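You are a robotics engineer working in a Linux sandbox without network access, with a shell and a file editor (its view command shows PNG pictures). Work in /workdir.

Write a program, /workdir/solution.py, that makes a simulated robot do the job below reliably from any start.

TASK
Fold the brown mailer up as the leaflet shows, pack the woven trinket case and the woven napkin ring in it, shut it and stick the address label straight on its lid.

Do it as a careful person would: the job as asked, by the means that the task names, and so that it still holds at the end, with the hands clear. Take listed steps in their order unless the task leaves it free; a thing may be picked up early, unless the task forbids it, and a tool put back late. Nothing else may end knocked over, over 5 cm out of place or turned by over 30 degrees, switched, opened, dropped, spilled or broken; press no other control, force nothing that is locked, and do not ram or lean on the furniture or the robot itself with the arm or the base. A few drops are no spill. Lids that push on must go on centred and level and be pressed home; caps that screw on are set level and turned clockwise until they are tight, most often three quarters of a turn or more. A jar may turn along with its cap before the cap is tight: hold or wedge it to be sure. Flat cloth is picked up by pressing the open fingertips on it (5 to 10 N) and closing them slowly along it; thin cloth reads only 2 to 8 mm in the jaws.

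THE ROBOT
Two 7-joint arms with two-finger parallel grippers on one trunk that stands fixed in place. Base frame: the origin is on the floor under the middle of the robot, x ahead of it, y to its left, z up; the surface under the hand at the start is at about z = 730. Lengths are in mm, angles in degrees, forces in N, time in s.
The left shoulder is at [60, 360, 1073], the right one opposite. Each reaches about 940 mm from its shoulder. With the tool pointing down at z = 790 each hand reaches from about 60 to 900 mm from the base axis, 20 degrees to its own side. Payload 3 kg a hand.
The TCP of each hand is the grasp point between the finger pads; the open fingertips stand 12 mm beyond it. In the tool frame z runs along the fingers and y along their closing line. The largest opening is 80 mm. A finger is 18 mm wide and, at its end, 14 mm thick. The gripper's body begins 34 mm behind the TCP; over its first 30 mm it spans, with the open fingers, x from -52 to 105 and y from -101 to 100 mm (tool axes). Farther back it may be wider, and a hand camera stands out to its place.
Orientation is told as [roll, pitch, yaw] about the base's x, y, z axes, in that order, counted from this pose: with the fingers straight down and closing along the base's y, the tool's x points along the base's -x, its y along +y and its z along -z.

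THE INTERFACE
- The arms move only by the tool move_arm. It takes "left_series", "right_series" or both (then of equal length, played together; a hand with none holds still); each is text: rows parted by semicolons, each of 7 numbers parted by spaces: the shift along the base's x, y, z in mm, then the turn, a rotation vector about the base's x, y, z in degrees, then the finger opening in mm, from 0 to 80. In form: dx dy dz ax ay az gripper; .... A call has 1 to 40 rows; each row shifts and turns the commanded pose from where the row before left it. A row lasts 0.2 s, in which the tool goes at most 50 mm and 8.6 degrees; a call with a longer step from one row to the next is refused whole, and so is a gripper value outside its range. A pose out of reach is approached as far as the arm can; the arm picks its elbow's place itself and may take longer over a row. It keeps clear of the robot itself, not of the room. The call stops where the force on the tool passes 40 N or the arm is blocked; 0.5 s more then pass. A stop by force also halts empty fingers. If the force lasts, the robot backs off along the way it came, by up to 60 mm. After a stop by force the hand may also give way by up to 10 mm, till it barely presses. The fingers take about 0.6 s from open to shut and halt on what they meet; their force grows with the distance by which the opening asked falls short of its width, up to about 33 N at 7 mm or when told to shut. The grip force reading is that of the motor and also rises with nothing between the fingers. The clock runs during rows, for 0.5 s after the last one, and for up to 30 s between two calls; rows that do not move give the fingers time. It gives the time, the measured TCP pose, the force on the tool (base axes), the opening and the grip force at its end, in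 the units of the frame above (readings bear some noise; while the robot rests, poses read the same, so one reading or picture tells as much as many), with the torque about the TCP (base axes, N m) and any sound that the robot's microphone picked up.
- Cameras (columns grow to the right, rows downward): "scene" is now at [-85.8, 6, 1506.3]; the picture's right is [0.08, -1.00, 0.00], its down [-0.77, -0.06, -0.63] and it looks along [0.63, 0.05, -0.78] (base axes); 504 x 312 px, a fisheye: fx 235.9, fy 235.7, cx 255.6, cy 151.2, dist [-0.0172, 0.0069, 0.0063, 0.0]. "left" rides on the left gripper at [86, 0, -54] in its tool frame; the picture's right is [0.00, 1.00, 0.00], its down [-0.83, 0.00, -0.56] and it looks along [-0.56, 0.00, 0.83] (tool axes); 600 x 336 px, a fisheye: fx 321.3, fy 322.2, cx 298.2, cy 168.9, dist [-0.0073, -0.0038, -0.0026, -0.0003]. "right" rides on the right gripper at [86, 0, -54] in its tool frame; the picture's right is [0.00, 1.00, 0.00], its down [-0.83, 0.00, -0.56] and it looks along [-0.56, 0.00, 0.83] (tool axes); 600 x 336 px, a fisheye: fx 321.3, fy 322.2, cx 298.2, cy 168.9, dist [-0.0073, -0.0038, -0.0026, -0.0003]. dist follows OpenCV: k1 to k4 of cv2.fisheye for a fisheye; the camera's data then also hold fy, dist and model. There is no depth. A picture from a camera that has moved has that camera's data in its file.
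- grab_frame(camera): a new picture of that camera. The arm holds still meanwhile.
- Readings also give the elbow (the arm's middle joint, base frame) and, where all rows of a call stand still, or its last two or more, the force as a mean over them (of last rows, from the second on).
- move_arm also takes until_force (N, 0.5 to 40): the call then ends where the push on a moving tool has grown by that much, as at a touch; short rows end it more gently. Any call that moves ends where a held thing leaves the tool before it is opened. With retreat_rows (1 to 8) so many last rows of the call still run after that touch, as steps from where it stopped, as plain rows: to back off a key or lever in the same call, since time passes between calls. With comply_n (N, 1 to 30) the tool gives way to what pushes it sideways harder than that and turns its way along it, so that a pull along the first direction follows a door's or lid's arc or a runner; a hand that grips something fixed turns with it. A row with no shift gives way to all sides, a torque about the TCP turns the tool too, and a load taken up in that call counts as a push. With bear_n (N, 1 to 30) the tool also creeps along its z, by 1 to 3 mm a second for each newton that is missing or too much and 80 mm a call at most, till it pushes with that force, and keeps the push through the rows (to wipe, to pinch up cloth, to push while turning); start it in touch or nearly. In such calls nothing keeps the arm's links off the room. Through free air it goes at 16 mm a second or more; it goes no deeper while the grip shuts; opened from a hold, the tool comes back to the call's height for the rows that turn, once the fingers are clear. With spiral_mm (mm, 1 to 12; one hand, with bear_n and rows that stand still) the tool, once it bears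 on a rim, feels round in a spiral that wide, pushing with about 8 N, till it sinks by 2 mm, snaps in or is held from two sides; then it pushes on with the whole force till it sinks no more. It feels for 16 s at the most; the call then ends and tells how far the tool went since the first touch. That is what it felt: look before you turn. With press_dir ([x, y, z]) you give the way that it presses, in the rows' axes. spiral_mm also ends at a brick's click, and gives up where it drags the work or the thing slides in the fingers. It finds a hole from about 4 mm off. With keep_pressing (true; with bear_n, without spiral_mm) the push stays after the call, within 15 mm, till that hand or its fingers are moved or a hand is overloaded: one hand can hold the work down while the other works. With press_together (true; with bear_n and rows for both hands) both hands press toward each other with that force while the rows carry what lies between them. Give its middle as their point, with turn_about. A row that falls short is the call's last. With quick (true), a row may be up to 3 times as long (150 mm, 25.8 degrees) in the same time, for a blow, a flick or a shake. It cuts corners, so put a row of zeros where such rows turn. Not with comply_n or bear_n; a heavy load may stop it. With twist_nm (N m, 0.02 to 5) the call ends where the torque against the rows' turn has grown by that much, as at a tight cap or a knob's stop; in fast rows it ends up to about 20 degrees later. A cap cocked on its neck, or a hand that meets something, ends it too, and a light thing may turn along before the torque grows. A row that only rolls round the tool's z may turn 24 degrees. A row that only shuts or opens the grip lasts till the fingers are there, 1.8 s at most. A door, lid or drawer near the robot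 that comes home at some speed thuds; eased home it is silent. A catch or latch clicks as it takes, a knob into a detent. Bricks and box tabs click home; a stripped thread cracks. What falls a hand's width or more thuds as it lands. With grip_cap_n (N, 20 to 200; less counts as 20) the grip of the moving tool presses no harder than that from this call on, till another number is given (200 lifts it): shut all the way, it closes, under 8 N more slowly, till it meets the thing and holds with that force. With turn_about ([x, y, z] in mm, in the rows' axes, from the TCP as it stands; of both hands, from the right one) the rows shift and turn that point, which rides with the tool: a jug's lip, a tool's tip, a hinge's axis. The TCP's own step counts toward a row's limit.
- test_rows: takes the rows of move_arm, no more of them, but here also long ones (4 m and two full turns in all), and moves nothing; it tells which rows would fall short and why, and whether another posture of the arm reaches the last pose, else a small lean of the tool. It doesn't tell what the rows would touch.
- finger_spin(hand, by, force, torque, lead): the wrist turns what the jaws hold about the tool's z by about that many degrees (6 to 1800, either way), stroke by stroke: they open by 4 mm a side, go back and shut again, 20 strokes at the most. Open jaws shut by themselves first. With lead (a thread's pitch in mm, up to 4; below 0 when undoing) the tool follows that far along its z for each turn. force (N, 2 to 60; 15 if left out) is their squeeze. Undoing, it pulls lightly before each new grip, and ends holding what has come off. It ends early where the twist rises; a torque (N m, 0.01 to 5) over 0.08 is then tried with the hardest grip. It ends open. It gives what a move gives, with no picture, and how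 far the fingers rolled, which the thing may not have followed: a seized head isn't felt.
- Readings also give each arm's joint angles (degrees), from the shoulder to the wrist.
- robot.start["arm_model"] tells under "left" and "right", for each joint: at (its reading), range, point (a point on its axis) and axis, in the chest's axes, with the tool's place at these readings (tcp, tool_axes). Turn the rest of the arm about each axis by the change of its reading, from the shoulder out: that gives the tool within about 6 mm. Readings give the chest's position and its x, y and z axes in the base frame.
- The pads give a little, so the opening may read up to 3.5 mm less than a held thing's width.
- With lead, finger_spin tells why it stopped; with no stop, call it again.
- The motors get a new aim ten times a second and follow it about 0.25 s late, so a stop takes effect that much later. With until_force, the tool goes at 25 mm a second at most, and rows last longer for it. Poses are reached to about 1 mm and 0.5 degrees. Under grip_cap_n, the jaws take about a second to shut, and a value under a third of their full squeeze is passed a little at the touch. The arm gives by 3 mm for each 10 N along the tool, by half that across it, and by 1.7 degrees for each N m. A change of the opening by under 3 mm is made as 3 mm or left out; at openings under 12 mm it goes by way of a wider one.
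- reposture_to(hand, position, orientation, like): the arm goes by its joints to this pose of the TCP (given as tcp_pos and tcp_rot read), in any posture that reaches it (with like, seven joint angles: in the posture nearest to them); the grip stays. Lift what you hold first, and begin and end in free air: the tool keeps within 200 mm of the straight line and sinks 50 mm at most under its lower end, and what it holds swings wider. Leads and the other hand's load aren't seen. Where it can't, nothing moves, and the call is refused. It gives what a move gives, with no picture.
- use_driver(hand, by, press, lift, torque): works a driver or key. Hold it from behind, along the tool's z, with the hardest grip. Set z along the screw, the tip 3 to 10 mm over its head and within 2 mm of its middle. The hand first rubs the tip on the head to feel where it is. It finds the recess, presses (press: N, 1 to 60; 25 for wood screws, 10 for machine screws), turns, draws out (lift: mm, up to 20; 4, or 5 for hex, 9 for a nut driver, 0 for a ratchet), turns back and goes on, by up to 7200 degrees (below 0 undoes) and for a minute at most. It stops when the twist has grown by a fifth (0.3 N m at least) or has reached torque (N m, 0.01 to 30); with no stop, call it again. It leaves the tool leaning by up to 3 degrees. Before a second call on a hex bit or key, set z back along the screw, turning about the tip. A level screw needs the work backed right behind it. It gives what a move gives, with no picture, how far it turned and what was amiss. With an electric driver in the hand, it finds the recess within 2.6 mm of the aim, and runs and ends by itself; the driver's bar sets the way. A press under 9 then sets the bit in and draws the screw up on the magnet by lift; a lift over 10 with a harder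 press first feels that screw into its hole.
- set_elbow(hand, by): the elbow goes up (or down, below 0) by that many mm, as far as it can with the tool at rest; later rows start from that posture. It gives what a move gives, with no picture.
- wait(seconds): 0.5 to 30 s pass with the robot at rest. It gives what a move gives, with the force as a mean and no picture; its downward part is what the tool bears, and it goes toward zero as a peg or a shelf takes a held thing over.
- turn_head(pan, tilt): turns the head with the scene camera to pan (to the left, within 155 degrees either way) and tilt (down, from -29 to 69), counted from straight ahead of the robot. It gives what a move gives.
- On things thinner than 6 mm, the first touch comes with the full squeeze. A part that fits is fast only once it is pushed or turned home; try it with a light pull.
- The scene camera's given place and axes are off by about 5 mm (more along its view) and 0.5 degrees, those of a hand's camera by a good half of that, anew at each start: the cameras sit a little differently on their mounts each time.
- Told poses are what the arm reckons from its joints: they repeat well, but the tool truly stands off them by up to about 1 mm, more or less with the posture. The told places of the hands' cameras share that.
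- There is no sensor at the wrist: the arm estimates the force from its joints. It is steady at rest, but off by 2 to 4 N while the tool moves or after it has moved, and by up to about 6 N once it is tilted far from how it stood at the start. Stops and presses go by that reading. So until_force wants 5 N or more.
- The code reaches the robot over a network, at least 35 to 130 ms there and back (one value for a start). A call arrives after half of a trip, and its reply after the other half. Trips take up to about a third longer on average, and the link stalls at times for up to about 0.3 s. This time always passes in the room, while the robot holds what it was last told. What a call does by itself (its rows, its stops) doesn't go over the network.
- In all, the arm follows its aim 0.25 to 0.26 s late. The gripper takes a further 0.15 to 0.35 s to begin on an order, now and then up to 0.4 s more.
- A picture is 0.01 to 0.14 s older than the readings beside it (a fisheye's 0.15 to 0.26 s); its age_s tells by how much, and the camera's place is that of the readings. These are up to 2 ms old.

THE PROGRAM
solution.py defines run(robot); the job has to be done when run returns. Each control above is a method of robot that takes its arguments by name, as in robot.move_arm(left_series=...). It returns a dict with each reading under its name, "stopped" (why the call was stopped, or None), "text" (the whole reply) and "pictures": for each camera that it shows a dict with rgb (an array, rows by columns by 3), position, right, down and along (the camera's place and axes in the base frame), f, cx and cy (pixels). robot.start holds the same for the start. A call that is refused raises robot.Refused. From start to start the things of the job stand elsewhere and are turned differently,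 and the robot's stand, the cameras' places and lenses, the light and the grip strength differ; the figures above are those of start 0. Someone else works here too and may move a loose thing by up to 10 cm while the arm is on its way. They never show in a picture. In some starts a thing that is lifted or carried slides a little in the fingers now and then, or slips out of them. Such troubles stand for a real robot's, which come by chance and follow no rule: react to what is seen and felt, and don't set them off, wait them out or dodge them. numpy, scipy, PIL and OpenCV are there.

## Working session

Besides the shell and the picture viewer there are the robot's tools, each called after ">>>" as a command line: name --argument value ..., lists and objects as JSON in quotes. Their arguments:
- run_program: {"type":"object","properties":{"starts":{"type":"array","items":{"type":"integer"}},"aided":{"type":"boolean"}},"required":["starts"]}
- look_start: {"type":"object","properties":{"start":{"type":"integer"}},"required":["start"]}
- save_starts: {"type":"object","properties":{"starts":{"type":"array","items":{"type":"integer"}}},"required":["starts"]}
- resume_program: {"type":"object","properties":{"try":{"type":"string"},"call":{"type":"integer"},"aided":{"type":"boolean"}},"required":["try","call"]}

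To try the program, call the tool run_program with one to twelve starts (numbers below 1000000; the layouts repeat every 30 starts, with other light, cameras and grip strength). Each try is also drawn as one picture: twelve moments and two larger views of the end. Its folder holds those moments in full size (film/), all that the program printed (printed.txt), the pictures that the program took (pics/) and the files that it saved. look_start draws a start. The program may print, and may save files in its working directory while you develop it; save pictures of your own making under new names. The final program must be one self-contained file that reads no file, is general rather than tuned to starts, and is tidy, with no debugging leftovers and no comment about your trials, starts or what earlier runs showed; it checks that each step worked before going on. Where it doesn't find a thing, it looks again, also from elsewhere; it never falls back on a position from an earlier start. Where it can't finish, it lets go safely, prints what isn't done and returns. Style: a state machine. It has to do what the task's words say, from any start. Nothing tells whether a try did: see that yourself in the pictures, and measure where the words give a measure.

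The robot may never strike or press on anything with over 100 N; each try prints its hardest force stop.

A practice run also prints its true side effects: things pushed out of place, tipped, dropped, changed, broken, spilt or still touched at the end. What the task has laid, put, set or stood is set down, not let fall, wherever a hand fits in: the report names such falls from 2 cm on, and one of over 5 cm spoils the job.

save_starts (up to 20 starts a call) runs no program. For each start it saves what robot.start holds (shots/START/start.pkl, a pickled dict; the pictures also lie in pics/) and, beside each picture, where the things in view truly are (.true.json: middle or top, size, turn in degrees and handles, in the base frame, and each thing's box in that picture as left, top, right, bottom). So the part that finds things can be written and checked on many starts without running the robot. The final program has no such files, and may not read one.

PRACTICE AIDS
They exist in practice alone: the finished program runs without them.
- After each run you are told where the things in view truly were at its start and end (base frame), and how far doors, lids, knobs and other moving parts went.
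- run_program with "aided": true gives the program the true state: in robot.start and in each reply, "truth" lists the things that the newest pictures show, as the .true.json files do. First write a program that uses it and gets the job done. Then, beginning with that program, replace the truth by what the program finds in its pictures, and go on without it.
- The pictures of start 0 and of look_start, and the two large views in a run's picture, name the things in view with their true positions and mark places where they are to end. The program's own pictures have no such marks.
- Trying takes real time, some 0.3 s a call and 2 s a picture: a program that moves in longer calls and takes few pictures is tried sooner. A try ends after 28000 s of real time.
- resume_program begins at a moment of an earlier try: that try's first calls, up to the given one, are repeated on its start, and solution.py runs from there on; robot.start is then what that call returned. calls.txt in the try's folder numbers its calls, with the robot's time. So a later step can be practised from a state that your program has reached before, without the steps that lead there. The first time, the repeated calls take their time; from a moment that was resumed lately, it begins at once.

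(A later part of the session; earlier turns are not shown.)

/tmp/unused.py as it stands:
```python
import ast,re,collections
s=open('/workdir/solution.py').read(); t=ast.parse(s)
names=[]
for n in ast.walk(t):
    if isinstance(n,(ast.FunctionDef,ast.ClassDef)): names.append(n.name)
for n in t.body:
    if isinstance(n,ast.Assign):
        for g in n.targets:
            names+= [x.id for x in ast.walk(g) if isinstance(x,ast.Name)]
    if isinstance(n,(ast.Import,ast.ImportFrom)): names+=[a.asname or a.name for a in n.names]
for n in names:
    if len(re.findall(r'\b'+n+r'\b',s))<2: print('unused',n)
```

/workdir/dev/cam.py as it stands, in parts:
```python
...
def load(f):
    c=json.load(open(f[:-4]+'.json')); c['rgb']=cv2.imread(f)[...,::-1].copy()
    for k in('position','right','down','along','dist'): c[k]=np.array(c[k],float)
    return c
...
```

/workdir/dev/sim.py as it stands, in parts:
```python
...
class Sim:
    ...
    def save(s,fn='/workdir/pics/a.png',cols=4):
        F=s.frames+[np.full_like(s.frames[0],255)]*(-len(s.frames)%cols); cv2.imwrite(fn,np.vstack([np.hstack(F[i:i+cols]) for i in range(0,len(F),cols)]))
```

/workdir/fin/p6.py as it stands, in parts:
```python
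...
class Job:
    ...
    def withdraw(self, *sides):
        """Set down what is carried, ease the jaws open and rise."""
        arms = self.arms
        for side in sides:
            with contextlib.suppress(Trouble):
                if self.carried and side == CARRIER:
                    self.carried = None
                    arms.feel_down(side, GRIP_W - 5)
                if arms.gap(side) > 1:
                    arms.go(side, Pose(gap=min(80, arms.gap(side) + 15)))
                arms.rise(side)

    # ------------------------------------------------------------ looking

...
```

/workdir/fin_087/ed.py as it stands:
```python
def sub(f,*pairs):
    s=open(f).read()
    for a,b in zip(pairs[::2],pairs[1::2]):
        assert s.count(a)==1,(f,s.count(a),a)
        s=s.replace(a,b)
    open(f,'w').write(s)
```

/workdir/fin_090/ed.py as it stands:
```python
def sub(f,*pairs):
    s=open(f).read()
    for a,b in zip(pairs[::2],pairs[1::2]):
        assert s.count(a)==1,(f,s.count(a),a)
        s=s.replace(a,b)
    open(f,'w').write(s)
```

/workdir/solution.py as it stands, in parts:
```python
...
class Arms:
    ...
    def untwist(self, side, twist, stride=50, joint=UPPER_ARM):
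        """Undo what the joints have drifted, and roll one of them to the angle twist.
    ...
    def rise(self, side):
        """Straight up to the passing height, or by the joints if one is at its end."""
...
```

>>> resume_program --try "090_start107" --call 205 --aided true

```text
start 107: the program ran to its end; ended at 385 s after 15 calls; force stops 0; side effects: order box front is still touched; picture: runs/095_start107/film.png
truly, at the start (base frame, mm): brown mailer middle [429.0, 20.0, 731.0], turned -110.0 degrees; woven trinket case middle [578.0, 261.0, 741.0], turned -82.0 degrees; brown mailer inside top [432.0, 19.0, 733.0], turned -110.0 degrees; woven napkin ring middle [471.0, 399.0, 740.0], turned -64.0 degrees; address label middle [529.0, -264.0, 805.0], turned -105.0 degrees; label feeder middle [570.0, -275.0, 767.0], turned -105.0 degrees; leaflet middle [805.0, -45.0, 863.0], turned -95.0 degrees; brown mailer right lid wing middle [542.0, -131.0, 731.0], turned to 0.0 degrees (shut 90.0, open 0.0); brown mailer tuck flap middle [647.0, -61.0, 731.0], turned to -0.0 degrees (shut 90.0, open 0.0); brown mailer left inner wall middle [493.0, 194.0, 731.0], turned to -0.0 degrees (shut 90.0, open 0.0); brown mailer lid middle [577.0, -35.0, 731.0], turned to -0.0 degrees (shut 90.0, open 0.0); brown mailer right back ear middle [463.0, -112.0, 731.0], turned to 0.0 degrees (shut 90.0, open 0.0); brown mailer left wall top middle [482.0, 165.0, 731.0], turned to -0.0 degrees (shut 90.0, open 0.0); brown mailer left front ear middle [394.0, 153.0, 731.0], turned to -0.0 degrees (shut 90.0, open 0.0); brown mailer left outer wall middle [471.0, 135.0, 731.0], turned to -0.0 degrees (shut 90.0, open 0.0); brown mailer back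 wall middle [504.0, -8.0, 731.0], turned to -0.0 degrees (shut 90.0, open 0.0)
truly, at the end (base frame, mm): brown mailer middle [512.0, 212.0, 733.0], turned -89.0 degrees; brown mailer inside top [516.0, 212.0, 735.0], turned -89.0 degrees; woven napkin ring middle [399.0, 443.0, 740.0], turned -69.0 degrees; brown mailer left front ear middle [480.0, 302.0, 760.0], turned to 89.4 degrees (shut 90.0, open 0.0); brown mailer right wall top middle [511.0, 122.0, 790.0], turned to 91.3 degrees (shut 90.0, open 0.0); brown mailer left inner wall middle [510.0, 298.0, 763.0], turned to 88.1 degrees (shut 90.0, open 0.0); brown mailer left outer wall middle [510.0, 305.0, 762.0], turned to 89.5 degrees (shut 90.0, open 0.0); brown mailer left wall top middle [509.0, 302.0, 790.0], turned to 91.2 degrees (shut 90.0, open 0.0); brown mailer right inner wall middle [512.0, 125.0, 763.0], turned to 88.0 degrees (shut 90.0, open 0.0); brown mailer right lid wing middle [561.0, 110.0, 843.0], turned to 1.0 degrees (shut 90.0, open 0.0); brown mailer right outer wall middle [513.0, 118.0, 762.0], turned to 89.5 degrees (shut 90.0, open 0.0); brown mailer right front ear middle [483.0, 121.0, 760.0], turned to 89.4 degrees (shut 90.0, open 0.0); brown mailer front wall middle [459.0, 211.0, 760.0], turned to 88.7 degrees (shut 90.0, open 0.0); brown mailer lid middle [560.0, 213.0, 842.0], turned to 0.7 degrees (shut 90.0, open 0.0); brown mailer back wall middle [563.0, 213.0, 764.0], turned to 89.4 degrees (shut 90.0, open 0.0); brown mailer left lid wing middle [559.0, 315.0, 843.0], turned to -0.9 degrees (shut 90.0, open 0.0)
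truly, parts that move: brown mailer right lid wing turns from 90 (shut) to 0 (open) degrees: 0 at the start, 0 to 1 on the way, 1 at the end; brown mailer tuck flap turns from 90 (shut) to 0 (open) degrees: -0 at the start, -0 to -0 on the way, 0 at the end; brown mailer left inner wall turns from 90 (shut) to 0 (open) degrees: -0 at the start, -0 to 88.1 on the way, 88.1 at the end; brown mailer lid turns from 90 (shut) to 0 (open) degrees: -0 at the start, -0 to 0.7 on the way, 0.7 at the end; brown mailer right back ear turns from 90 (shut) to 0 (open) degrees: 0 at the start, 0 to 0 on the way, 0 at the end; brown mailer left wall top turns from 90 (shut) to 0 (open) degrees: -0 at the start, -0 to 91.3 on the way, 91.2 at the end; brown mailer left front ear turns from 90 (shut) to 0 (open) degrees: -0 at the start, -0 to 89.4 on the way, 89.4 at the end; brown mailer left outer wall turns from 90 (shut) to 0 (open) degrees: -0 at the start, -0 to 89.5 on the way, 89.5 at the end
```

```bash
cd /workdir/runs; cat $(ls -d 095*)/log.txt | cut -c1-130
```

```text
start [ 86.2 -10.6  20.4] 20.4 [-2.8 -0.7  6.6] [ 67.4  48.  -21.1  99.2  26.9  37.3  30.4] [-63.4 -52.1  26.3] [2.3 0.  2.3]
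1 pic scene mailer[513,211,731,-89,0] back=89 front=86 LbackEar=89 LfrontEar=89 Linner=88 Louter=90 Ltop=91 RfrontEar=90 Rinner=77
2 t363 lock_wall r[86,-11,20] g20.2 F[1,-3,7] |   J[[67,48,-21,99,27,37,30]]
3 t365 lock_wall r[86,-10,21] g19.9 F[2,-2,3] | Rinner=80  J[[67,48,-21,99,27,38,30]]
4 t367 lock_wall r[89,-10,20] g9.2 F[8,-1,4] | mailer[513,214,732,-89,0] Rinner=110 Rtop=70  J[[67,48,-21,99,26,38,31]]
5 t369 lock_wall r[90,-11,16] g18.3 F[0,0,3] | Rinner=102 Rtop=76  J[[67,48,-21,99,26,38,31]]
6 t370 bear r[88,-11,13] g18.3 F[1,-6,18] | Rinner=89 Rtop=90 !! heard: click  J[[67,49,-21,99,26,36,31]]
7 t372 bear r[89,-11,14] g18.3 F[-3,-2,5] |   J[[67,48,-21,99,26,37,31]]
8 t374 lock_wall r[90,-11,14] g9.4 F[2,-2,7] |   J[[67,48,-21,99,26,37,31]]
9 t376 bear r[90,-10,13] g9.9 F[10,-9,30] |   J[[67,49,-21,99,26,37,31]]
10 t379 bear r[89,-10,13] g12.8 F[7,-9,29] |   J[[66,48,-20,100,26,36,30]]
11 t382 lock_wall r[89,-9,14] g17.8 F[-1,-2,4] |   J[[66,48,-20,100,26,36,30]]
12 t382 let_up r[89,-10,14] g17.8 F[0,0,5] |   J[[67,48,-20,99,26,37,31]]
13 t384 lock_wall r[89,-10,14] g29.8 F[1,-1,6] |   J[[66,48,-20,99,26,37,31]]
14 t384 lock_wall r[90,-11,82] g29.8 F[-2,-1,0] |   J[[68,40,-23,102,22,42,33]]
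True
```

```bash
cd /workdir/fin; cat > /tmp/e1.py <<'E'
from ed import sub
sub('p6.py', '''                arms.rise(side)
''', '''                arms.rise(side)
                arms.untwist(side, 10)
''', '"""Set down what is carried, ease the jaws open and rise."""', '"""Set down what is carried, ease the jaws open, rise and take an easy posture."""')
E
PYTHONPATH=. python3 /tmp/e1.py; ./mk final; python3 /tmp/unused.py; awk 'length>100' ../solution.py; wc -l ../solution.py; cp -r ../fin ../fin_096; cd ..; python3 -c "import solution"
```

```text
2025 ../solution.py
```

>>> run_program --starts '[143,137,122,133,142,145,149,124,148,144]'

```text
start 143: the program ran to its end; ended at 683 s after 408 calls; force stops 0; side effects: none; picture: runs/096_start143/film.png
truly, at the start (base frame, mm): brown mailer middle [376.0, 153.0, 731.0], turned -90.0 degrees; woven trinket case middle [546.0, 373.0, 741.0], turned 39.0 degrees; brown mailer inside top [380.0, 153.0, 733.0], turned -90.0 degrees; woven napkin ring middle [648.0, 365.0, 740.0], turned -64.0 degrees; address label middle [435.0, -253.0, 805.0], turned -105.0 degrees; brown mailer left inner wall middle [375.0, 338.0, 731.0], turned to 0.0 degrees (shut 90.0, open 0.0); brown mailer left wall top middle [375.0, 307.0, 731.0], turned to -0.0 degrees (shut 90.0, open 0.0); brown mailer left outer wall middle [376.0, 275.0, 731.0], turned to -0.0 degrees (shut 90.0, open 0.0); brown mailer left back ear middle [454.0, 266.0, 731.0], turned to 0.0 degrees (shut 90.0, open 0.0); brown mailer left front ear middle [297.0, 266.0, 731.0], turned to -0.0 degrees (shut 90.0, open 0.0); brown mailer left lid wing middle [534.0, 257.0, 731.0], turned to 0.0 degrees (shut 90.0, open 0.0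); brown mailer back wall middle [456.0, 154.0, 731.0], turned to -0.0 degrees (shut 90.0, open 0.0); brown mailer right lid wing middle [535.0, 51.0, 731.0], turned to 0.0 degrees (shut 90.0, open 0.0); brown mailer front wall middle [296.0, 153.0, 731.0], turned to -0.0 degrees (shut 90.0, open 0.0); brown mailer lid middle [534.0, 154.0, 731.0], turned to -0.0 degrees (shut 90.0, open 0.0); brown mailer right back ear middle [455.0, 41.0, 731.0], turned to 0.0 degrees (shut 90.0, open 0.0)
truly, at the end (base frame, mm): address label middle [511.0, 112.0, 788.0], turned -93.0 degrees; label feeder middle [477.0, -265.0, 767.0], turned -105.0 degrees; brown mailer left wall top middle [513.0, 228.0, 789.0], turned to 90.2 degrees (shut 90.0, open 0.0); brown mailer left outer wall middle [514.0, 231.0, 760.0], turned to 89.5 degrees (shut 90.0, open 0.0); brown mailer left inner wall middle [513.0, 224.0, 761.0], turned to 89.1 degrees (shut 90.0, open 0.0); brown mailer lid middle [509.0, 138.0, 786.0], turned to 91.5 degrees (shut 90.0, open 0.0); brown mailer front wall middle [457.0, 141.0, 760.0], turned to 89.3 degrees (shut 90.0, open 0.0); brown mailer tuck flap middle [460.0, 141.0, 759.0], turned to 88.0 degrees (shut 90.0, open 0.0); brown mailer back wall middle [559.0, 135.0, 760.0], turned to 91.2 degrees (shut 90.0, open 0.0)
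truly, parts that move: brown mailer left inner wall turns from 90 (shut) to 0 (open) degrees: 0 at the start, 0 to 119.3 on the way, 89.1 at the end; brown mailer left wall top turns from 90 (shut) to 0 (open) degrees: -0 at the start, -0 to 91.4 on the way, 90.2 at the end; brown mailer left outer wall turns from 90 (shut) to 0 (open) degrees: -0 at the start, -2.4 to 90.5 on the way, 89.5 at the end; brown mailer left back ear turns from 90 (shut) to 0 (open) degrees: 0 at the start, -1.7 to 150.4 on the way, 89.4 at the end; brown mailer left front ear turns from 90 (shut) to 0 (open) degrees: -0 at the start, -0 to 152 on the way, 89.4 at the end; brown mailer left lid wing turns from 90 (shut) to 0 (open) degrees: 0 at the start, -0.8 to 172 on the way, 91.6 at the end; brown mailer back wall turns from 90 (shut) to 0 (open) degrees: -0 at the start, -0 to 138.8 on the way, 91.2 at the end; brown mailer right lid wing turns from 90 (shut) to 0 (open) degrees: 0 at the start, -0.4 to 172 on the way, 89.1 at the end
The mailer is packed and labelled.

start 137: the program ran to its end; ended at 734 s after 429 calls; force stops 0; side effects: none; picture: runs/096_start137/film.png
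truly, at the start (base frame, mm): brown mailer middle [429.0, 20.0, 731.0], turned -110.0 degrees; woven trinket case middle [578.0, 261.0, 741.0], turned -82.0 degrees; brown mailer inside top [432.0, 19.0, 733.0], turned -110.0 degrees; woven napkin ring middle [471.0, 399.0, 740.0], turned -64.0 degrees; address label middle [529.0, -264.0, 805.0], turned -105.0 degrees; brown mailer right back ear middle [463.0, -112.0, 731.0], turned to 0.0 degrees (shut 90.0, open 0.0); brown mailer back wall middle [504.0, -8.0, 731.0], turned to -0.0 degrees (shut 90.0, open 0.0); brown mailer right lid wing middle [542.0, -131.0, 731.0], turned to 0.0 degrees (shut 90.0, open 0.0); brown mailer right outer wall middle [386.0, -94.0, 731.0], turned to -0.0 degrees (shut 90.0, open 0.0); brown mailer lid middle [577.0, -35.0, 731.0], turned to -0.0 degrees (shut 90.0, open 0.0); brown mailer right wall top middle [375.0, -124.0, 731.0], turned to -0.0 degrees (shut 90.0, open 0.0); brown mailer right inner wall middle [364.0, -153.0, 731.0], turned to -0.0 degrees (shut 90.0, open 0.0); brown mailer left inner wall middle [493.0, 194.0, 731.0], turned to -0.0 degrees (shut 90.0, open 0.0); brown mailer right front ear middle [316.0, -58.0, 731.0], turned to -0.0 degrees (shut 90.0, open 0.0); brown mailer tuck flap middle [647.0, -61.0, 731.0], turned to -0.0 degrees (shut 90.0, open 0.0); brown mailer front wall middle [354.0, 48.0, 731.0], turned to 0.0 degrees (shut 90.0, open 0.0)
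truly, at the end (base frame, mm): address label middle [499.0, 110.0, 788.0], turned -91.0 degrees; label feeder middle [570.0, -275.0, 767.0], turned -105.0 degrees; brown mailer left wall top middle [502.0, 223.0, 788.0], turned to 90.9 degrees (shut 90.0, open 0.0); brown mailer left outer wall middle [502.0, 226.0, 760.0], turned to 89.5 degrees (shut 90.0, open 0.0); brown mailer left inner wall middle [502.0, 219.0, 761.0], turned to 88.4 degrees (shut 90.0, open 0.0); brown mailer lid middle [501.0, 132.0, 786.0], turned to 91.5 degrees (shut 90.0, open 0.0); brown mailer back wall middle [552.0, 132.0, 760.0], turned to 91.2 degrees (shut 90.0, open 0.0); brown mailer front wall middle [449.0, 133.0, 760.0], turned to 89.3 degrees (shut 90.0, open 0.0); brown mailer tuck flap middle [452.0, 133.0, 759.0], turned to 88.0 degrees (shut 90.0, open 0.0)
truly, parts that move: brown mailer right back ear turns from 90 (shut) to 0 (open) degrees: 0 at the start, 0 to 147.3 on the way, 89.4 at the end; brown mailer back wall turns from 90 (shut) to 0 (open) degrees: -0 at the start, -0 to 138.9 on the way, 91.2 at the end; brown mailer right lid wing turns from 90 (shut) to 0 (open) degrees: 0 at the start, -0.7 to 172 on the way, 97.1 at the end; brown mailer right outer wall turns from 90 (shut) to 0 (open) degrees: -0 at the start, -0 to 90.5 on the way, 89.5 at the end; brown mailer lid turns from 90 (shut) to 0 (open) degrees: -0 at the start, -1.6 to 91.5 on the way, 91.5 at the end; brown mailer right wall top turns from 90 (shut) to 0 (open) degrees: -0 at the start, -0 to 98 on the way, 91 at the end; brown mailer right inner wall turns from 90 (shut) to 0 (open) degrees: -0 at the start, -0 to 111.8 on the way, 88.2 at the end; brown mailer left inner wall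 turns from 90 (shut) to 0 (open) degrees: -0 at the start, -0 to 113.4 on the way, 88.4 at the end
The mailer is packed and labelled.

start 122: the program ran to its end; ended at 779 s after 504 calls; force stops 0; side effects: none; picture: runs/096_start122/film.png
truly, at the start (base frame, mm): brown mailer middle [386.0, -5.0, 731.0], turned -50.0 degrees; woven trinket case middle [605.0, 313.0, 741.0], turned 91.0 degrees; brown mailer inside top [389.0, -3.0, 733.0], turned -50.0 degrees; woven napkin ring middle [492.0, 381.0, 740.0], turned 28.0 degrees; address label middle [525.0, -267.0, 805.0], turned -61.0 degrees; brown mailer right outer wall middle [465.0, -98.0, 731.0], turned to -0.0 degrees (shut 90.0, open 0.0); brown mailer right wall top middle [485.0, -122.0, 731.0], turned to -0.0 degrees (shut 90.0, open 0.0); brown mailer right back ear middle [518.0, -40.0, 731.0], turned to 0.0 degrees (shut 90.0, open 0.0); brown mailer right inner wall middle [506.0, -146.0, 731.0], turned to -0.0 degrees (shut 90.0, open 0.0); brown mailer right front ear middle [399.0, -142.0, 731.0], turned to -0.0 degrees (shut 90.0, open 0.0); brown mailer left lid wing middle [440.0, 176.0, 731.0], turned to 0.0 degrees (shut 90.0, open 0.0); label feeder middle [563.0, -246.0, 767.0], turned -61.0 degrees; brown mailer back wall middle [447.0, 47.0, 731.0], turned to -0.0 degrees (shut 90.0, open 0.0); brown mailer right lid wing middle [573.0, 20.0, 731.0], turned to 0.0 degrees (shut 90.0, open 0.0); brown mailer front wall middle [325.0, -57.0, 731.0], turned to 0.0 degrees (shut 90.0, open 0.0); brown mailer lid middle [506.0, 98.0, 731.0], turned to -0.0 degrees (shut 90.0, open 0.0)
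truly, at the end (base frame, mm): address label middle [529.0, 126.0, 788.0], turned -89.0 degrees; brown mailer left wall top middle [523.0, 240.0, 788.0], turned to 90.7 degrees (shut 90.0, open 0.0); label feeder middle [563.0, -246.0, 767.0], turned -61.0 degrees; brown mailer left outer wall middle [523.0, 243.0, 760.0], turned to 89.5 degrees (shut 90.0, open 0.0); brown mailer left inner wall middle [523.0, 236.0, 761.0], turned to 88.6 degrees (shut 90.0, open 0.0); brown mailer lid middle [526.0, 150.0, 786.0], turned to 91.5 degrees (shut 90.0, open 0.0); brown mailer back wall middle [576.0, 151.0, 760.0], turned to 91.2 degrees (shut 90.0, open 0.0); brown mailer front wall middle [474.0, 148.0, 760.0], turned to 89.3 degrees (shut 90.0, open 0.0); brown mailer tuck flap middle [477.0, 149.0, 759.0], turned to 88.1 degrees (shut 90.0, open 0.0); brown mailer right wall top middle [528.0, 60.0, 788.0], turned to 91.6 degrees (shut 90.0, open 0.0)
truly, parts that move: brown mailer right outer wall turns from 90 (shut) to 0 (open) degrees: -0 at the start, -0.1 to 90.5 on the way, 89.5 at the end; brown mailer right wall top turns from 90 (shut) to 0 (open) degrees: -0 at the start, -0 to 98.2 on the way, 91.6 at the end; brown mailer right back ear turns from 90 (shut) to 0 (open) degrees: 0 at the start, -0.2 to 145.5 on the way, 89.4 at the end; brown mailer right inner wall turns from 90 (shut) to 0 (open) degrees: -0 at the start, -0 to 110.6 on the way, 87.7 at the end; brown mailer right front ear turns from 90 (shut) to 0 (open) degrees: -0 at the start, -0 to 151.9 on the way, 89.4 at the end; brown mailer left lid wing turns from 90 (shut) to 0 (open) degrees: 0 at the start, 0 to 172 on the way, 91.8 at the end; brown mailer back wall turns from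 90 (shut) to 0 (open) degrees: -0 at the start, -0 to 139 on the way, 91.2 at the end; brown mailer right lid wing turns from 90 (shut) to 0 (open) degrees: 0 at the start, 0 to 172 on the way, 97.1 at the end
left_ears: out of reach, approached as far as the arm can: row 2 (row 2: joint 5, 6 at its end (1 is at the shoulder); short by 35.0 mm and 4.0
The mailer is packed and labelled.

start 133: the program ran to its end; ended at 803 s after 489 calls; force stops 0; side effects: none; picture: runs/096_start133/film.png
truly, at the start (base frame, mm): brown mailer middle [552.0, 26.0, 731.0], turned 3.0 degrees; woven trinket case middle [578.0, 342.0, 741.0], turned -22.0 degrees; brown mailer inside top [552.0, 30.0, 733.0], turned 3.0 degrees; woven napkin ring middle [394.0, 310.0, 740.0], turned -106.0 degrees; address label middle [665.0, -166.0, 805.0], turned -93.0 degrees; brown mailer tuck flap middle [538.0, 259.0, 731.0], turned to -0.0 degrees (shut 90.0, open 0.0); brown mailer right lid wing middle [645.0, 191.0, 731.0], turned to 0.0 degrees (shut 90.0, open 0.0); brown mailer lid middle [542.0, 184.0, 731.0], turned to -0.0 degrees (shut 90.0, open 0.0); brown mailer left front ear middle [444.0, -59.0, 731.0], turned to -0.0 degrees (shut 90.0, open 0.0); brown mailer left wall top middle [398.0, 17.0, 731.0], turned to -0.0 degrees (shut 90.0, open 0.0); brown mailer left outer wall middle [430.0, 18.0, 731.0], turned to -0.0 degrees (shut 90.0, open 0.0); brown mailer left inner wall middle [367.0, 15.0, 731.0], turned to -0.0 degrees (shut 90.0, open 0.0); brown mailer left lid wing middle [440.0, 178.0, 731.0], turned to 0.0 degrees (shut 90.0, open 0.0); brown mailer back wall middle [547.0, 106.0, 731.0], turned to -0.0 degrees (shut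 90.0, open 0.0); brown mailer right back ear middle [659.0, 111.0, 731.0], turned to 0.0 degrees (shut 90.0, open 0.0); brown mailer front wall middle [557.0, -54.0, 731.0], turned to 0.0 degrees (shut 90.0, open 0.0)
truly, at the end (base frame, mm): address label middle [481.0, 99.0, 788.0], turned -90.0 degrees; brown mailer left wall top middle [479.0, 219.0, 789.0], turned to 90.3 degrees (shut 90.0, open 0.0); brown mailer left outer wall middle [479.0, 222.0, 760.0], turned to 89.5 degrees (shut 90.0, open 0.0); brown mailer left lid wing middle [480.0, 210.0, 766.0], turned to 91.2 degrees (shut 90.0, open 0.0); brown mailer left inner wall middle [479.0, 215.0, 761.0], turned to 89.0 degrees (shut 90.0, open 0.0); brown mailer lid middle [479.0, 129.0, 786.0], turned to 91.5 degrees (shut 90.0, open 0.0); brown mailer back wall middle [529.0, 128.0, 760.0], turned to 91.2 degrees (shut 90.0, open 0.0); brown mailer tuck flap middle [430.0, 129.0, 759.0], turned to 88.0 degrees (shut 90.0, open 0.0); brown mailer front wall middle [427.0, 129.0, 760.0], turned to 89.3 degrees (shut 90.0, open 0.0); label feeder middle [708.0, -168.0, 767.0], turned -93.0 degrees
truly, parts that move: brown mailer tuck flap turns from 90 (shut) to 0 (open) degrees: -0 at the start, -0 to 128.9 on the way, 88 at the end; brown mailer right lid wing turns from 90 (shut) to 0 (open) degrees: 0 at the start, -0.8 to 172 on the way, 89 at the end; brown mailer lid turns from 90 (shut) to 0 (open) degrees: -0 at the start, -1.7 to 91.5 on the way, 91.5 at the end; brown mailer left front ear turns from 90 (shut) to 0 (open) degrees: -0 at the start, -0 to 155 on the way, 89.4 at the end; brown mailer left wall top turns from 90 (shut) to 0 (open) degrees: -0 at the start, -0 to 91.9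 on the way, 90.3 at the end; brown mailer left outer wall turns from 90 (shut) to 0 (open) degrees: -0 at the start, -2.5 to 90.6 on the way, 89.5 at the end; brown mailer left inner wall turns from 90 (shut) to 0 (open) degrees: -0 at the start, -0 to 118.6 on the way, 89 at the end; brown mailer left lid wing turns from 90 (shut) to 0 (open) degrees: 0 at the start, -0.9 to 172 on the way, 91.2 at the end
The mailer is packed and labelled.

start 142: the program ran to its end; ended at 740 s after 423 calls; force stops 0; side effects: none; picture: runs/096_start142/film.png
truly, at the start (base frame, mm): brown mailer middle [379.0, 125.0, 731.0], turned -85.0 degrees; woven trinket case middle [579.0, 410.0, 741.0], turned -10.0 degrees; brown mailer inside top [383.0, 126.0, 733.0], turned -85.0 degrees; woven napkin ring middle [618.0, 302.0, 740.0], turned -169.0 degrees; address label middle [494.0, -205.0, 805.0], turned -109.0 degrees; brown mailer right lid wing middle [545.0, 36.0, 731.0], turned to 0.0 degrees (shut 90.0, open 0.0); label feeder middle [535.0, -219.0, 767.0], turned -109.0 degrees; brown mailer right back ear middle [466.0, 20.0, 731.0], turned to 0.0 degrees (shut 90.0, open 0.0); brown mailer left back ear middle [448.0, 244.0, 731.0], turned to 0.0 degrees (shut 90.0, open 0.0); brown mailer left inner wall middle [364.0, 309.0, 731.0], turned to -0.0 degrees (shut 90.0, open 0.0); leaflet middle [839.0, 14.0, 863.0], turned -85.0 degrees; brown mailer left wall top middle [366.0, 279.0, 731.0], turned to -0.0 degrees (shut 90.0, open 0.0); brown mailer left lid wing middle [528.0, 240.0, 731.0], turned to 0.0 degrees (shut 90.0, open 0.0); brown mailer left outer wall middle [369.0, 247.0, 731.0], turned to -0.0 degrees (shut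 90.0, open 0.0); brown mailer lid middle [536.0, 138.0, 731.0], turned to -0.0 degrees (shut 90.0, open 0.0); brown mailer tuck flap middle [611.0, 144.0, 731.0], turned to -0.0 degrees (shut 90.0, open 0.0)
truly, at the end (base frame, mm): address label middle [555.0, 113.0, 788.0], turned -90.0 degrees; brown mailer left wall top middle [554.0, 229.0, 789.0], turned to 90.0 degrees (shut 90.0, open 0.0); brown mailer left outer wall middle [554.0, 233.0, 760.0], turned to 89.5 degrees (shut 90.0, open 0.0); label feeder middle [534.0, -219.0, 767.0], turned -109.0 degrees; brown mailer left lid wing middle [555.0, 221.0, 766.0], turned to 90.9 degrees (shut 90.0, open 0.0); brown mailer left inner wall middle [554.0, 226.0, 761.0], turned to 89.2 degrees (shut 90.0, open 0.0); brown mailer lid middle [555.0, 139.0, 786.0], turned to 91.5 degrees (shut 90.0, open 0.0); brown mailer front wall middle [503.0, 139.0, 760.0], turned to 89.3 degrees (shut 90.0, open 0.0); brown mailer tuck flap middle [506.0, 139.0, 759.0], turned to 88.0 degrees (shut 90.0, open 0.0); brown mailer back wall middle [605.0, 139.0, 760.0], turned to 91.2 degrees (shut 90.0, open 0.0)
truly, parts that move: brown mailer right lid wing turns from 90 (shut) to 0 (open) degrees: 0 at the start, -0.9 to 172 on the way, 90.9 at the end; brown mailer right back ear turns from 90 (shut) to 0 (open) degrees: 0 at the start, 0 to 145.9 on the way, 89.4 at the end; brown mailer left back ear turns from 90 (shut) to 0 (open) degrees: 0 at the start, -1.7 to 146.9 on the way, 89.4 at the end; brown mailer left inner wall turns from 90 (shut) to 0 (open) degrees: -0 at the start, -0 to 120.4 on the way, 89.2 at the end; brown mailer left wall top turns from 90 (shut) to 0 (open) degrees: -0 at the start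, -0 to 92.7 on the way, 90 at the end; brown mailer left lid wing turns from 90 (shut) to 0 (open) degrees: 0 at the start, -0.7 to 172 on the way, 90.9 at the end; brown mailer left outer wall turns from 90 (shut) to 0 (open) degrees: -0 at the start, -2.5 to 90.6 on the way, 89.5 at the end; brown mailer lid turns from 90 (shut) to 0 (open) degrees: -0 at the start, -2.1 to 91.5 on the way, 91.5 at the end
The mailer is packed and labelled.

start 145: the program ran to its end; ended at 810 s after 498 calls; force stops 0; side effects: none; picture: runs/096_start145/film.png
truly, at the start (base frame, mm): brown mailer middle [361.0, 90.0, 731.0], turned -104.0 degrees; woven trinket case middle [363.0, 390.0, 741.0], turned 35.0 degrees; brown mailer inside top [365.0, 89.0, 733.0], turned -104.0 degrees; woven napkin ring middle [530.0, 282.0, 740.0], turned 101.0 degrees; address label middle [534.0, -292.0, 805.0], turned -71.0 degrees; label feeder middle [575.0, -278.0, 767.0], turned -71.0 degrees; leaflet middle [765.0, 56.0, 863.0], turned -81.0 degrees; brown mailer right lid wing middle [491.0, -48.0, 731.0], turned to 0.0 degrees (shut 90.0, open 0.0); brown mailer tuck flap middle [587.0, 34.0, 731.0], turned to -0.0 degrees (shut 90.0, open 0.0); brown mailer lid middle [515.0, 52.0, 731.0], turned to -0.0 degrees (shut 90.0, open 0.0); brown mailer right back ear middle [410.0, -38.0, 731.0], turned to 0.0 degrees (shut 90.0, open 0.0); brown mailer back wall middle [439.0, 71.0, 731.0], turned to -0.0 degrees (shut 90.0, open 0.0); brown mailer left inner wall middle [405.0, 269.0, 731.0], turned to -0.0 degrees (shut 90.0, open 0.0); brown mailer left wall top middle [397.0, 239.0, 731.0], turned to -0.0 degrees (shut 90.0, open 0.0); brown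 mailer left lid wing middle [540.0, 152.0, 731.0], turned to 0.0 degrees (shut 90.0, open 0.0); brown mailer right outer wall middle [332.0, -29.0, 731.0], turned to -0.0 degrees (shut 90.0, open 0.0)
truly, at the end (base frame, mm): address label middle [542.0, 112.0, 788.0], turned -96.0 degrees; label feeder middle [575.0, -278.0, 767.0], turned -72.0 degrees; brown mailer left wall top middle [546.0, 225.0, 789.0], turned to 88.8 degrees (shut 90.0, open 0.0); brown mailer left outer wall middle [546.0, 229.0, 760.0], turned to 89.5 degrees (shut 90.0, open 0.0); brown mailer left lid wing middle [546.0, 217.0, 766.0], turned to 91.2 degrees (shut 90.0, open 0.0); brown mailer left inner wall middle [546.0, 222.0, 761.0], turned to 90.5 degrees (shut 90.0, open 0.0); brown mailer lid middle [537.0, 136.0, 786.0], turned to 91.5 degrees (shut 90.0, open 0.0); brown mailer front wall middle [485.0, 141.0, 760.0], turned to 89.3 degrees (shut 90.0, open 0.0); brown mailer tuck flap middle [488.0, 141.0, 759.0], turned to 88.0 degrees (shut 90.0, open 0.0); brown mailer back wall middle [587.0, 130.0, 760.0], turned to 91.2 degrees (shut 90.0, open 0.0)
truly, parts that move: brown mailer right lid wing turns from 90 (shut) to 0 (open) degrees: 0 at the start, 0 to 172 on the way, 93.6 at the end; brown mailer tuck flap turns from 90 (shut) to 0 (open) degrees: -0 at the start, -0 to 127.1 on the way, 88 at the end; brown mailer lid turns from 90 (shut) to 0 (open) degrees: -0 at the start, -1.7 to 91.5 on the way, 91.5 at the end; brown mailer right back ear turns from 90 (shut) to 0 (open) degrees: 0 at the start, -0.1 to 146.8 on the way, 89.4 at the end; brown mailer back wall turns from 90 (shut) to 0 (open) degrees: -0 at the start, -0 to 138.2 on the way, 91.2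 at the end; brown mailer left inner wall turns from 90 (shut) to 0 (open) degrees: -0 at the start, -0 to 122.3 on the way, 90.5 at the end; brown mailer left wall top turns from 90 (shut) to 0 (open) degrees: -0 at the start, -0 to 91.5 on the way, 88.8 at the end; brown mailer left lid wing turns from 90 (shut) to 0 (open) degrees: 0 at the start, -0.2 to 172 on the way, 91.2 at the end
left_ears: out of reach, approached as far as the arm can: row 2 (row 2: joint 5, 6 at its end (1 is at the shoulder); short by 26.0 mm and 3.0
The mailer is packed and labelled.

start 149: the program ran to its end; ended at 903 s after 555 calls; force stops 0; side effects: none; picture: runs/096_start149/film.png
truly, at the start (base frame, mm): brown mailer middle [404.0, 3.0, 731.0], turned -104.0 degrees; woven trinket case middle [553.0, 268.0, 741.0], turned -6.0 degrees; brown mailer inside top [408.0, 2.0, 733.0], turned -104.0 degrees; woven napkin ring middle [464.0, 394.0, 740.0], turned -22.0 degrees; address label middle [506.0, -271.0, 805.0], turned -108.0 degrees; brown mailer tuck flap middle [630.0, -53.0, 731.0], turned to -0.0 degrees (shut 90.0, open 0.0); brown mailer right lid wing middle [534.0, -135.0, 731.0], turned to 0.0 degrees (shut 90.0, open 0.0); brown mailer lid middle [558.0, -35.0, 731.0], turned to -0.0 degrees (shut 90.0, open 0.0); leaflet middle [812.0, -4.0, 863.0], turned -90.0 degrees; label feeder middle [547.0, -285.0, 767.0], turned -108.0 degrees; brown mailer right back ear middle [453.0, -125.0, 731.0], turned to 0.0 degrees (shut 90.0, open 0.0); brown mailer back wall middle [482.0, -16.0, 731.0], turned to -0.0 degrees (shut 90.0, open 0.0); brown mailer left inner wall middle [448.0, 182.0, 731.0], turned to -0.0 degrees (shut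 90.0, open 0.0); brown mailer left lid wing middle [583.0, 64.0, 731.0], turned to 0.0 degrees (shut 90.0, open 0.0); brown mailer left wall top middle [441.0, 152.0, 731.0], turned to -0.0 degrees (shut 90.0, open 0.0); brown mailer left outer wall middle [433.0, 121.0, 731.0], turned to -0.0 degrees (shut 90.0, open 0.0)
truly, at the end (base frame, mm): address label middle [502.0, 114.0, 788.0], turned -89.0 degrees; label feeder middle [547.0, -284.0, 767.0], turned -108.0 degrees; brown mailer left wall top middle [495.0, 229.0, 789.0], turned to 90.1 degrees (shut 90.0, open 0.0); brown mailer left outer wall middle [495.0, 232.0, 760.0], turned to 89.5 degrees (shut 90.0, open 0.0); brown mailer left lid wing middle [496.0, 220.0, 766.0], turned to 91.6 degrees (shut 90.0, open 0.0); brown mailer left inner wall middle [495.0, 225.0, 761.0], turned to 89.2 degrees (shut 90.0, open 0.0); brown mailer lid middle [497.0, 139.0, 786.0], turned to 91.5 degrees (shut 90.0, open 0.0); brown mailer back wall middle [547.0, 140.0, 760.0], turned to 91.2 degrees (shut 90.0, open 0.0); brown mailer front wall middle [444.0, 138.0, 760.0], turned to 89.3 degrees (shut 90.0, open 0.0); brown mailer tuck flap middle [447.0, 138.0, 759.0], turned to 88.0 degrees (shut 90.0, open 0.0)
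truly, parts that move: brown mailer tuck flap turns from 90 (shut) to 0 (open) degrees: -0 at the start, -0 to 125.7 on the way, 88 at the end; brown mailer right lid wing turns from 90 (shut) to 0 (open) degrees: 0 at the start, -0.5 to 172 on the way, 93.1 at the end; brown mailer lid turns from 90 (shut) to 0 (open) degrees: -0 at the start, -1.5 to 91.5 on the way, 91.5 at the end; brown mailer right back ear turns from 90 (shut) to 0 (open) degrees: 0 at the start, 0 to 146.6 on the way, 89.4 at the end; brown mailer back wall turns from 90 (shut) to 0 (open) degrees: -0 at the start, -0.1 to 138.8 on the way, 91.2 at the end; brown mailer left inner wall turns from 90 (shut) to 0 (open) degrees: -0 at the start, -0 to 120.2 on the way, 89.2 at the end; brown mailer left lid wing turns from 90 (shut) to 0 (open) degrees: 0 at the start, -0.4 to 172 on the way, 91.6 at the end; brown mailer left wall top turns from 90 (shut) to 0 (open) degrees: -0 at the start, -0 to 91.6 on the way, 90.1 at the end
make_room: the jaws missed the trinket case
left_ears: out of reach, approached as far as the arm can: row 2 (row 2: joint 5, 6 at its end (1 is at the shoulder); short by 35.0 mm and 4.0
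The mailer is packed and labelled.

start 124: the program ran to its end; ended at 755 s after 421 calls; force stops 0; side effects: none; picture: runs/096_start124/film.png
truly, at the start (base frame, mm): brown mailer middle [397.0, -54.0, 731.0], turned -93.0 degrees; woven trinket case middle [322.0, 227.0, 741.0], turned 58.0 degrees; brown mailer inside top [401.0, -54.0, 733.0], turned -93.0 degrees; woven napkin ring middle [515.0, 232.0, 740.0], turned -118.0 degrees; address label middle [387.0, -434.0, 805.0], turned -101.0 degrees; leaflet middle [770.0, -206.0, 863.0], turned -91.0 degrees; brown mailer right lid wing middle [551.0, -164.0, 731.0], turned to 0.0 degrees (shut 90.0, open 0.0); brown mailer right back ear middle [470.0, -170.0, 731.0], turned to 0.0 degrees (shut 90.0, open 0.0); brown mailer left lid wing middle [561.0, 41.0, 731.0], turned to 0.0 degrees (shut 90.0, open 0.0); brown mailer left back ear middle [481.0, 55.0, 731.0], turned to 0.0 degrees (shut 90.0, open 0.0); label feeder middle [429.0, -442.0, 767.0], turned -101.0 degrees; brown mailer left inner wall middle [406.0, 131.0, 731.0], turned to -0.0 degrees (shut 90.0, open 0.0); brown mailer left wall top middle [404.0, 100.0, 731.0], turned to -0.0 degrees (shut 90.0, open 0.0); brown mailer right inner wall middle [389.0, -238.0, 731.0], turned to -0.0 degrees (shut 90.0, open 0.0); brown mailer right wall top middle [390.0, -207.0, 731.0], turned to -0.0 degrees (shut 90.0, open 0.0); brown mailer tuck flap middle [630.0, -65.0, 731.0], turned to -0.0 degrees (shut 90.0, open 0.0)
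truly, at the end (base frame, mm): address label middle [503.0, 9.0, 788.0], turned -90.0 degrees; label feeder middle [429.0, -442.0, 767.0], turned -101.0 degrees; brown mailer left wall top middle [497.0, 125.0, 789.0], turned to 90.3 degrees (shut 90.0, open 0.0); leaflet middle [770.0, -206.0, 863.0], turned -91.0 degrees; brown mailer left outer wall middle [497.0, 129.0, 760.0], turned to 89.5 degrees (shut 90.0, open 0.0); brown mailer left inner wall middle [497.0, 121.0, 761.0], turned to 89.0 degrees (shut 90.0, open 0.0)
truly, parts that move: brown mailer right lid wing turns from 90 (shut) to 0 (open) degrees: 0 at the start, -1 to 172 on the way, 89.3 at the end; brown mailer right back ear turns from 90 (shut) to 0 (open) degrees: 0 at the start, 0 to 147.2 on the way, 89.4 at the end; brown mailer left lid wing turns from 90 (shut) to 0 (open) degrees: 0 at the start, -1 to 172 on the way, 92.2 at the end; brown mailer left back ear turns from 90 (shut) to 0 (open) degrees: 0 at the start, -1.5 to 148.6 on the way, 89.4 at the end; brown mailer left inner wall turns from 90 (shut) to 0 (open) degrees: -0 at the start, -0 to 118.2 on the way, 89 at the end; brown mailer left wall top turns from 90 (shut) to 0 (open) degrees: -0 at the start, -0 to 91.8 on the way, 90.3 at the end; brown mailer right inner wall turns from 90 (shut) to 0 (open) degrees: -0 at the start, -0 to 111 on the way, 88 at the end; brown mailer right wall top turns from 90 (shut) to 0 (open) degrees: -0 at the start, -0 to 98 on the way, 91.3 at the end
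The mailer is packed and labelled.

start 148: the program ran to its end; ended at 747 s after 456 calls; force stops 0; side effects: none; picture: runs/096_start148/film.png
truly, at the start (base frame, mm): brown mailer middle [454.0, -8.0, 731.0], turned -177.0 degrees; woven trinket case middle [560.0, 168.0, 741.0], turned 29.0 degrees; brown mailer inside top [454.0, -12.0, 733.0], turned -177.0 degrees; woven napkin ring middle [417.0, 141.0, 740.0], turned 134.0 degrees; address label middle [503.0, -355.0, 805.0], turned -90.0 degrees; label feeder middle [546.0, -355.0, 767.0], turned -90.0 degrees; brown mailer left lid wing middle [565.0, -161.0, 731.0], turned to 0.0 degrees (shut 90.0, open 0.0); brown mailer tuck flap middle [467.0, -241.0, 731.0], turned to -0.0 degrees (shut 90.0, open 0.0); brown mailer lid middle [463.0, -166.0, 731.0], turned to -0.0 degrees (shut 90.0, open 0.0); brown mailer left front ear middle [562.0, 76.0, 731.0], turned to -0.0 degrees (shut 90.0, open 0.0); brown mailer left back ear middle [570.0, -81.0, 731.0], turned to 0.0 degrees (shut 90.0, open 0.0); leaflet middle [809.0, -70.0, 863.0], turned -90.0 degrees; brown mailer back wall middle [458.0, -88.0, 731.0], turned to -0.0 degrees (shut 90.0, open 0.0); brown mailer front wall middle [450.0, 72.0, 731.0], turned to 0.0 degrees (shut 90.0, open 0.0); brown mailer left outer wall middle [576.0, -2.0, 731.0], turned to -0.0 degrees (shut 90.0, open 0.0); brown mailer left wall top middle [608.0, 0.0, 731.0], turned to -0.0 degrees (shut 90.0, open 0.0)
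truly, at the end (base frame, mm): address label middle [507.0, 101.0, 788.0], turned -89.0 degrees; label feeder middle [546.0, -355.0, 767.0], turned -90.0 degrees; brown mailer left wall top middle [498.0, 217.0, 789.0], turned to 90.0 degrees (shut 90.0, open 0.0); brown mailer left outer wall middle [498.0, 220.0, 760.0], turned to 89.5 degrees (shut 90.0, open 0.0); brown mailer left lid wing middle [499.0, 208.0, 766.0], turned to 90.5 degrees (shut 90.0, open 0.0); brown mailer left inner wall middle [498.0, 213.0, 761.0], turned to 89.2 degrees (shut 90.0, open 0.0); brown mailer lid middle [499.0, 127.0, 786.0], turned to 91.5 degrees (shut 90.0, open 0.0); brown mailer back wall middle [550.0, 127.0, 760.0], turned to 91.2 degrees (shut 90.0, open 0.0); brown mailer front wall middle [447.0, 126.0, 760.0], turned to 89.3 degrees (shut 90.0, open 0.0); brown mailer tuck flap middle [450.0, 126.0, 759.0], turned to 88.0 degrees (shut 90.0, open 0.0)
truly, parts that move: brown mailer left lid wing turns from 90 (shut) to 0 (open) degrees: 0 at the start, -0.6 to 172 on the way, 90.5 at the end; brown mailer tuck flap turns from 90 (shut) to 0 (open) degrees: -0 at the start, -0 to 125.1 on the way, 88 at the end; brown mailer lid turns from 90 (shut) to 0 (open) degrees: -0 at the start, -1.7 to 91.5 on the way, 91.5 at the end; brown mailer left front ear turns from 90 (shut) to 0 (open) degrees: -0 at the start, -0 to 150.8 on the way, 89.4 at the end; brown mailer left back ear turns from 90 (shut) to 0 (open) degrees: 0 at the start, -1.2 to 148.6 on the way, 89.4 at the end; brown mailer back wall turns from 90 (shut) to 0 (open) degrees: -0 at the start, -0 to 138.5 on the way, 91.2 at the end; brown mailer front wall turns from 90 (shut) to 0 (open) degrees: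 0 at the start, -0.2 to 90.2 on the way, 89.3 at the end; brown mailer left outer wall turns from 90 (shut) to 0 (open) degrees: -0 at the start, -2.5 to 90.6 on the way, 89.5 at the end
The mailer is packed and labelled.

start 144: the program ran to its end; ended at 705 s after 409 calls; force stops 0; side effects: none; picture: runs/096_start144/film.png
truly, at the start (base frame, mm): brown mailer middle [601.0, -61.0, 731.0], turned -72.0 degrees; woven trinket case middle [659.0, 304.0, 741.0], turned 60.0 degrees; brown mailer inside top [605.0, -60.0, 733.0], turned -72.0 degrees; woven napkin ring middle [707.0, 210.0, 740.0], turned 35.0 degrees; address label middle [755.0, -342.0, 805.0], turned -61.0 degrees; brown mailer left inner wall middle [543.0, 114.0, 731.0], turned to -0.0 degrees (shut 90.0, open 0.0); brown mailer left wall top middle [553.0, 85.0, 731.0], turned to -0.0 degrees (shut 90.0, open 0.0); brown mailer left outer wall middle [563.0, 55.0, 731.0], turned to -0.0 degrees (shut 90.0, open 0.0); brown mailer left front ear middle [491.0, 21.0, 731.0], turned to -0.0 degrees (shut 90.0, open 0.0); brown mailer right front ear middle [562.0, -193.0, 731.0], turned to -0.0 degrees (shut 90.0, open 0.0); brown mailer left back ear middle [640.0, 70.0, 731.0], turned to 0.0 degrees (shut 90.0, open 0.0); brown mailer right inner wall middle [660.0, -237.0, 731.0], turned to -0.0 degrees (shut 90.0, open 0.0); brown mailer right wall top middle [650.0, -207.0, 731.0], turned to -0.0 degrees (shut 90.0, open 0.0); brown mailer right outer wall middle [640.0, -177.0, 731.0], turned to -0.0 degrees (shut 90.0, open 0.0); brown mailer front wall middle [526.0, -86.0, 731.0], turned to 0.0 degrees (shut 90.0, open 0.0); brown mailer left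 lid wing middle [720.0, 86.0, 731.0], turned to 0.0 degrees (shut 90.0, open 0.0)
truly, at the end (base frame, mm): address label middle [598.0, 25.0, 788.0], turned -90.0 degrees; brown mailer left wall top middle [597.0, 136.0, 788.0], turned to 91.8 degrees (shut 90.0, open 0.0); label feeder middle [792.0, -321.0, 767.0], turned -61.0 degrees; brown mailer left outer wall middle [597.0, 139.0, 760.0], turned to 89.5 degrees (shut 90.0, open 0.0); brown mailer left inner wall middle [597.0, 132.0, 761.0], turned to 87.5 degrees (shut 90.0, open 0.0); brown mailer left lid wing middle [598.0, 127.0, 766.0], turned to 91.0 degrees (shut 90.0, open 0.0)
truly, parts that move: brown mailer left inner wall turns from 90 (shut) to 0 (open) degrees: -0 at the start, -0 to 119.7 on the way, 87.5 at the end; brown mailer left wall top turns from 90 (shut) to 0 (open) degrees: -0 at the start, -0 to 92.6 on the way, 91.8 at the end; brown mailer left outer wall turns from 90 (shut) to 0 (open) degrees: -0 at the start, -2.3 to 90.5 on the way, 89.5 at the end; brown mailer left front ear turns from 90 (shut) to 0 (open) degrees: -0 at the start, -0 to 149.6 on the way, 89.4 at the end; brown mailer right front ear turns from 90 (shut) to 0 (open) degrees: -0 at the start, -0 to 152 on the way, 89.4 at the end; brown mailer left back ear turns from 90 (shut) to 0 (open) degrees: 0 at the start, -1.4 to 143.6 on the way, 89.4 at the end; brown mailer right inner wall turns from 90 (shut) to 0 (open) degrees: -0 at the start, -0 to 108.8 on the way, 88.1 at the end; brown mailer right wall top turns from 90 (shut) to 0 (open) degrees: -0 at the start, -0 to 98 on the way, 91.2 at the end
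The mailer is packed and labelled.
```

```bash
cd /workdir; cat > /tmp/ends.py <<'E'
import sys,glob,json,numpy as np
from PIL import Image, ImageDraw
run=sys.argv[1]; ds=sorted(glob.glob('/workdir/runs/%s_start*'%run))
W,H=300,220
im=Image.new('RGB',(W*5,H*2*((len(ds)+4)//5)))
for i,d in enumerate(ds):
    L=sorted(glob.glob(d+'/pics/*_left.png'))
    info=[(f,json.load(open(f[:-3]+'json'))) for f in L]
    # looks from over the tray: camera about 294 over the table; the last one before the parcel looks (about 254)
    tray=[f for f,j in info if abs(j['position'][2]-1024)<4]
    for k,f in enumerate((tray[-1],L[-1])):
        p=Image.open(f).convert('RGB').crop((150,20,450,240) if k==0 else (150,10,450,230)); ImageDraw.Draw(p).text((2,2),d.split('start')[-1]+' '+f.split('/')[-1],fill='yellow')
        im.paste(p,(W*(i%5),H*(2*(i//5)+k)))
im.save('/workdir/pics/a.png')
E
python3 /tmp/ends.py 096
```

```text
(no output)
```

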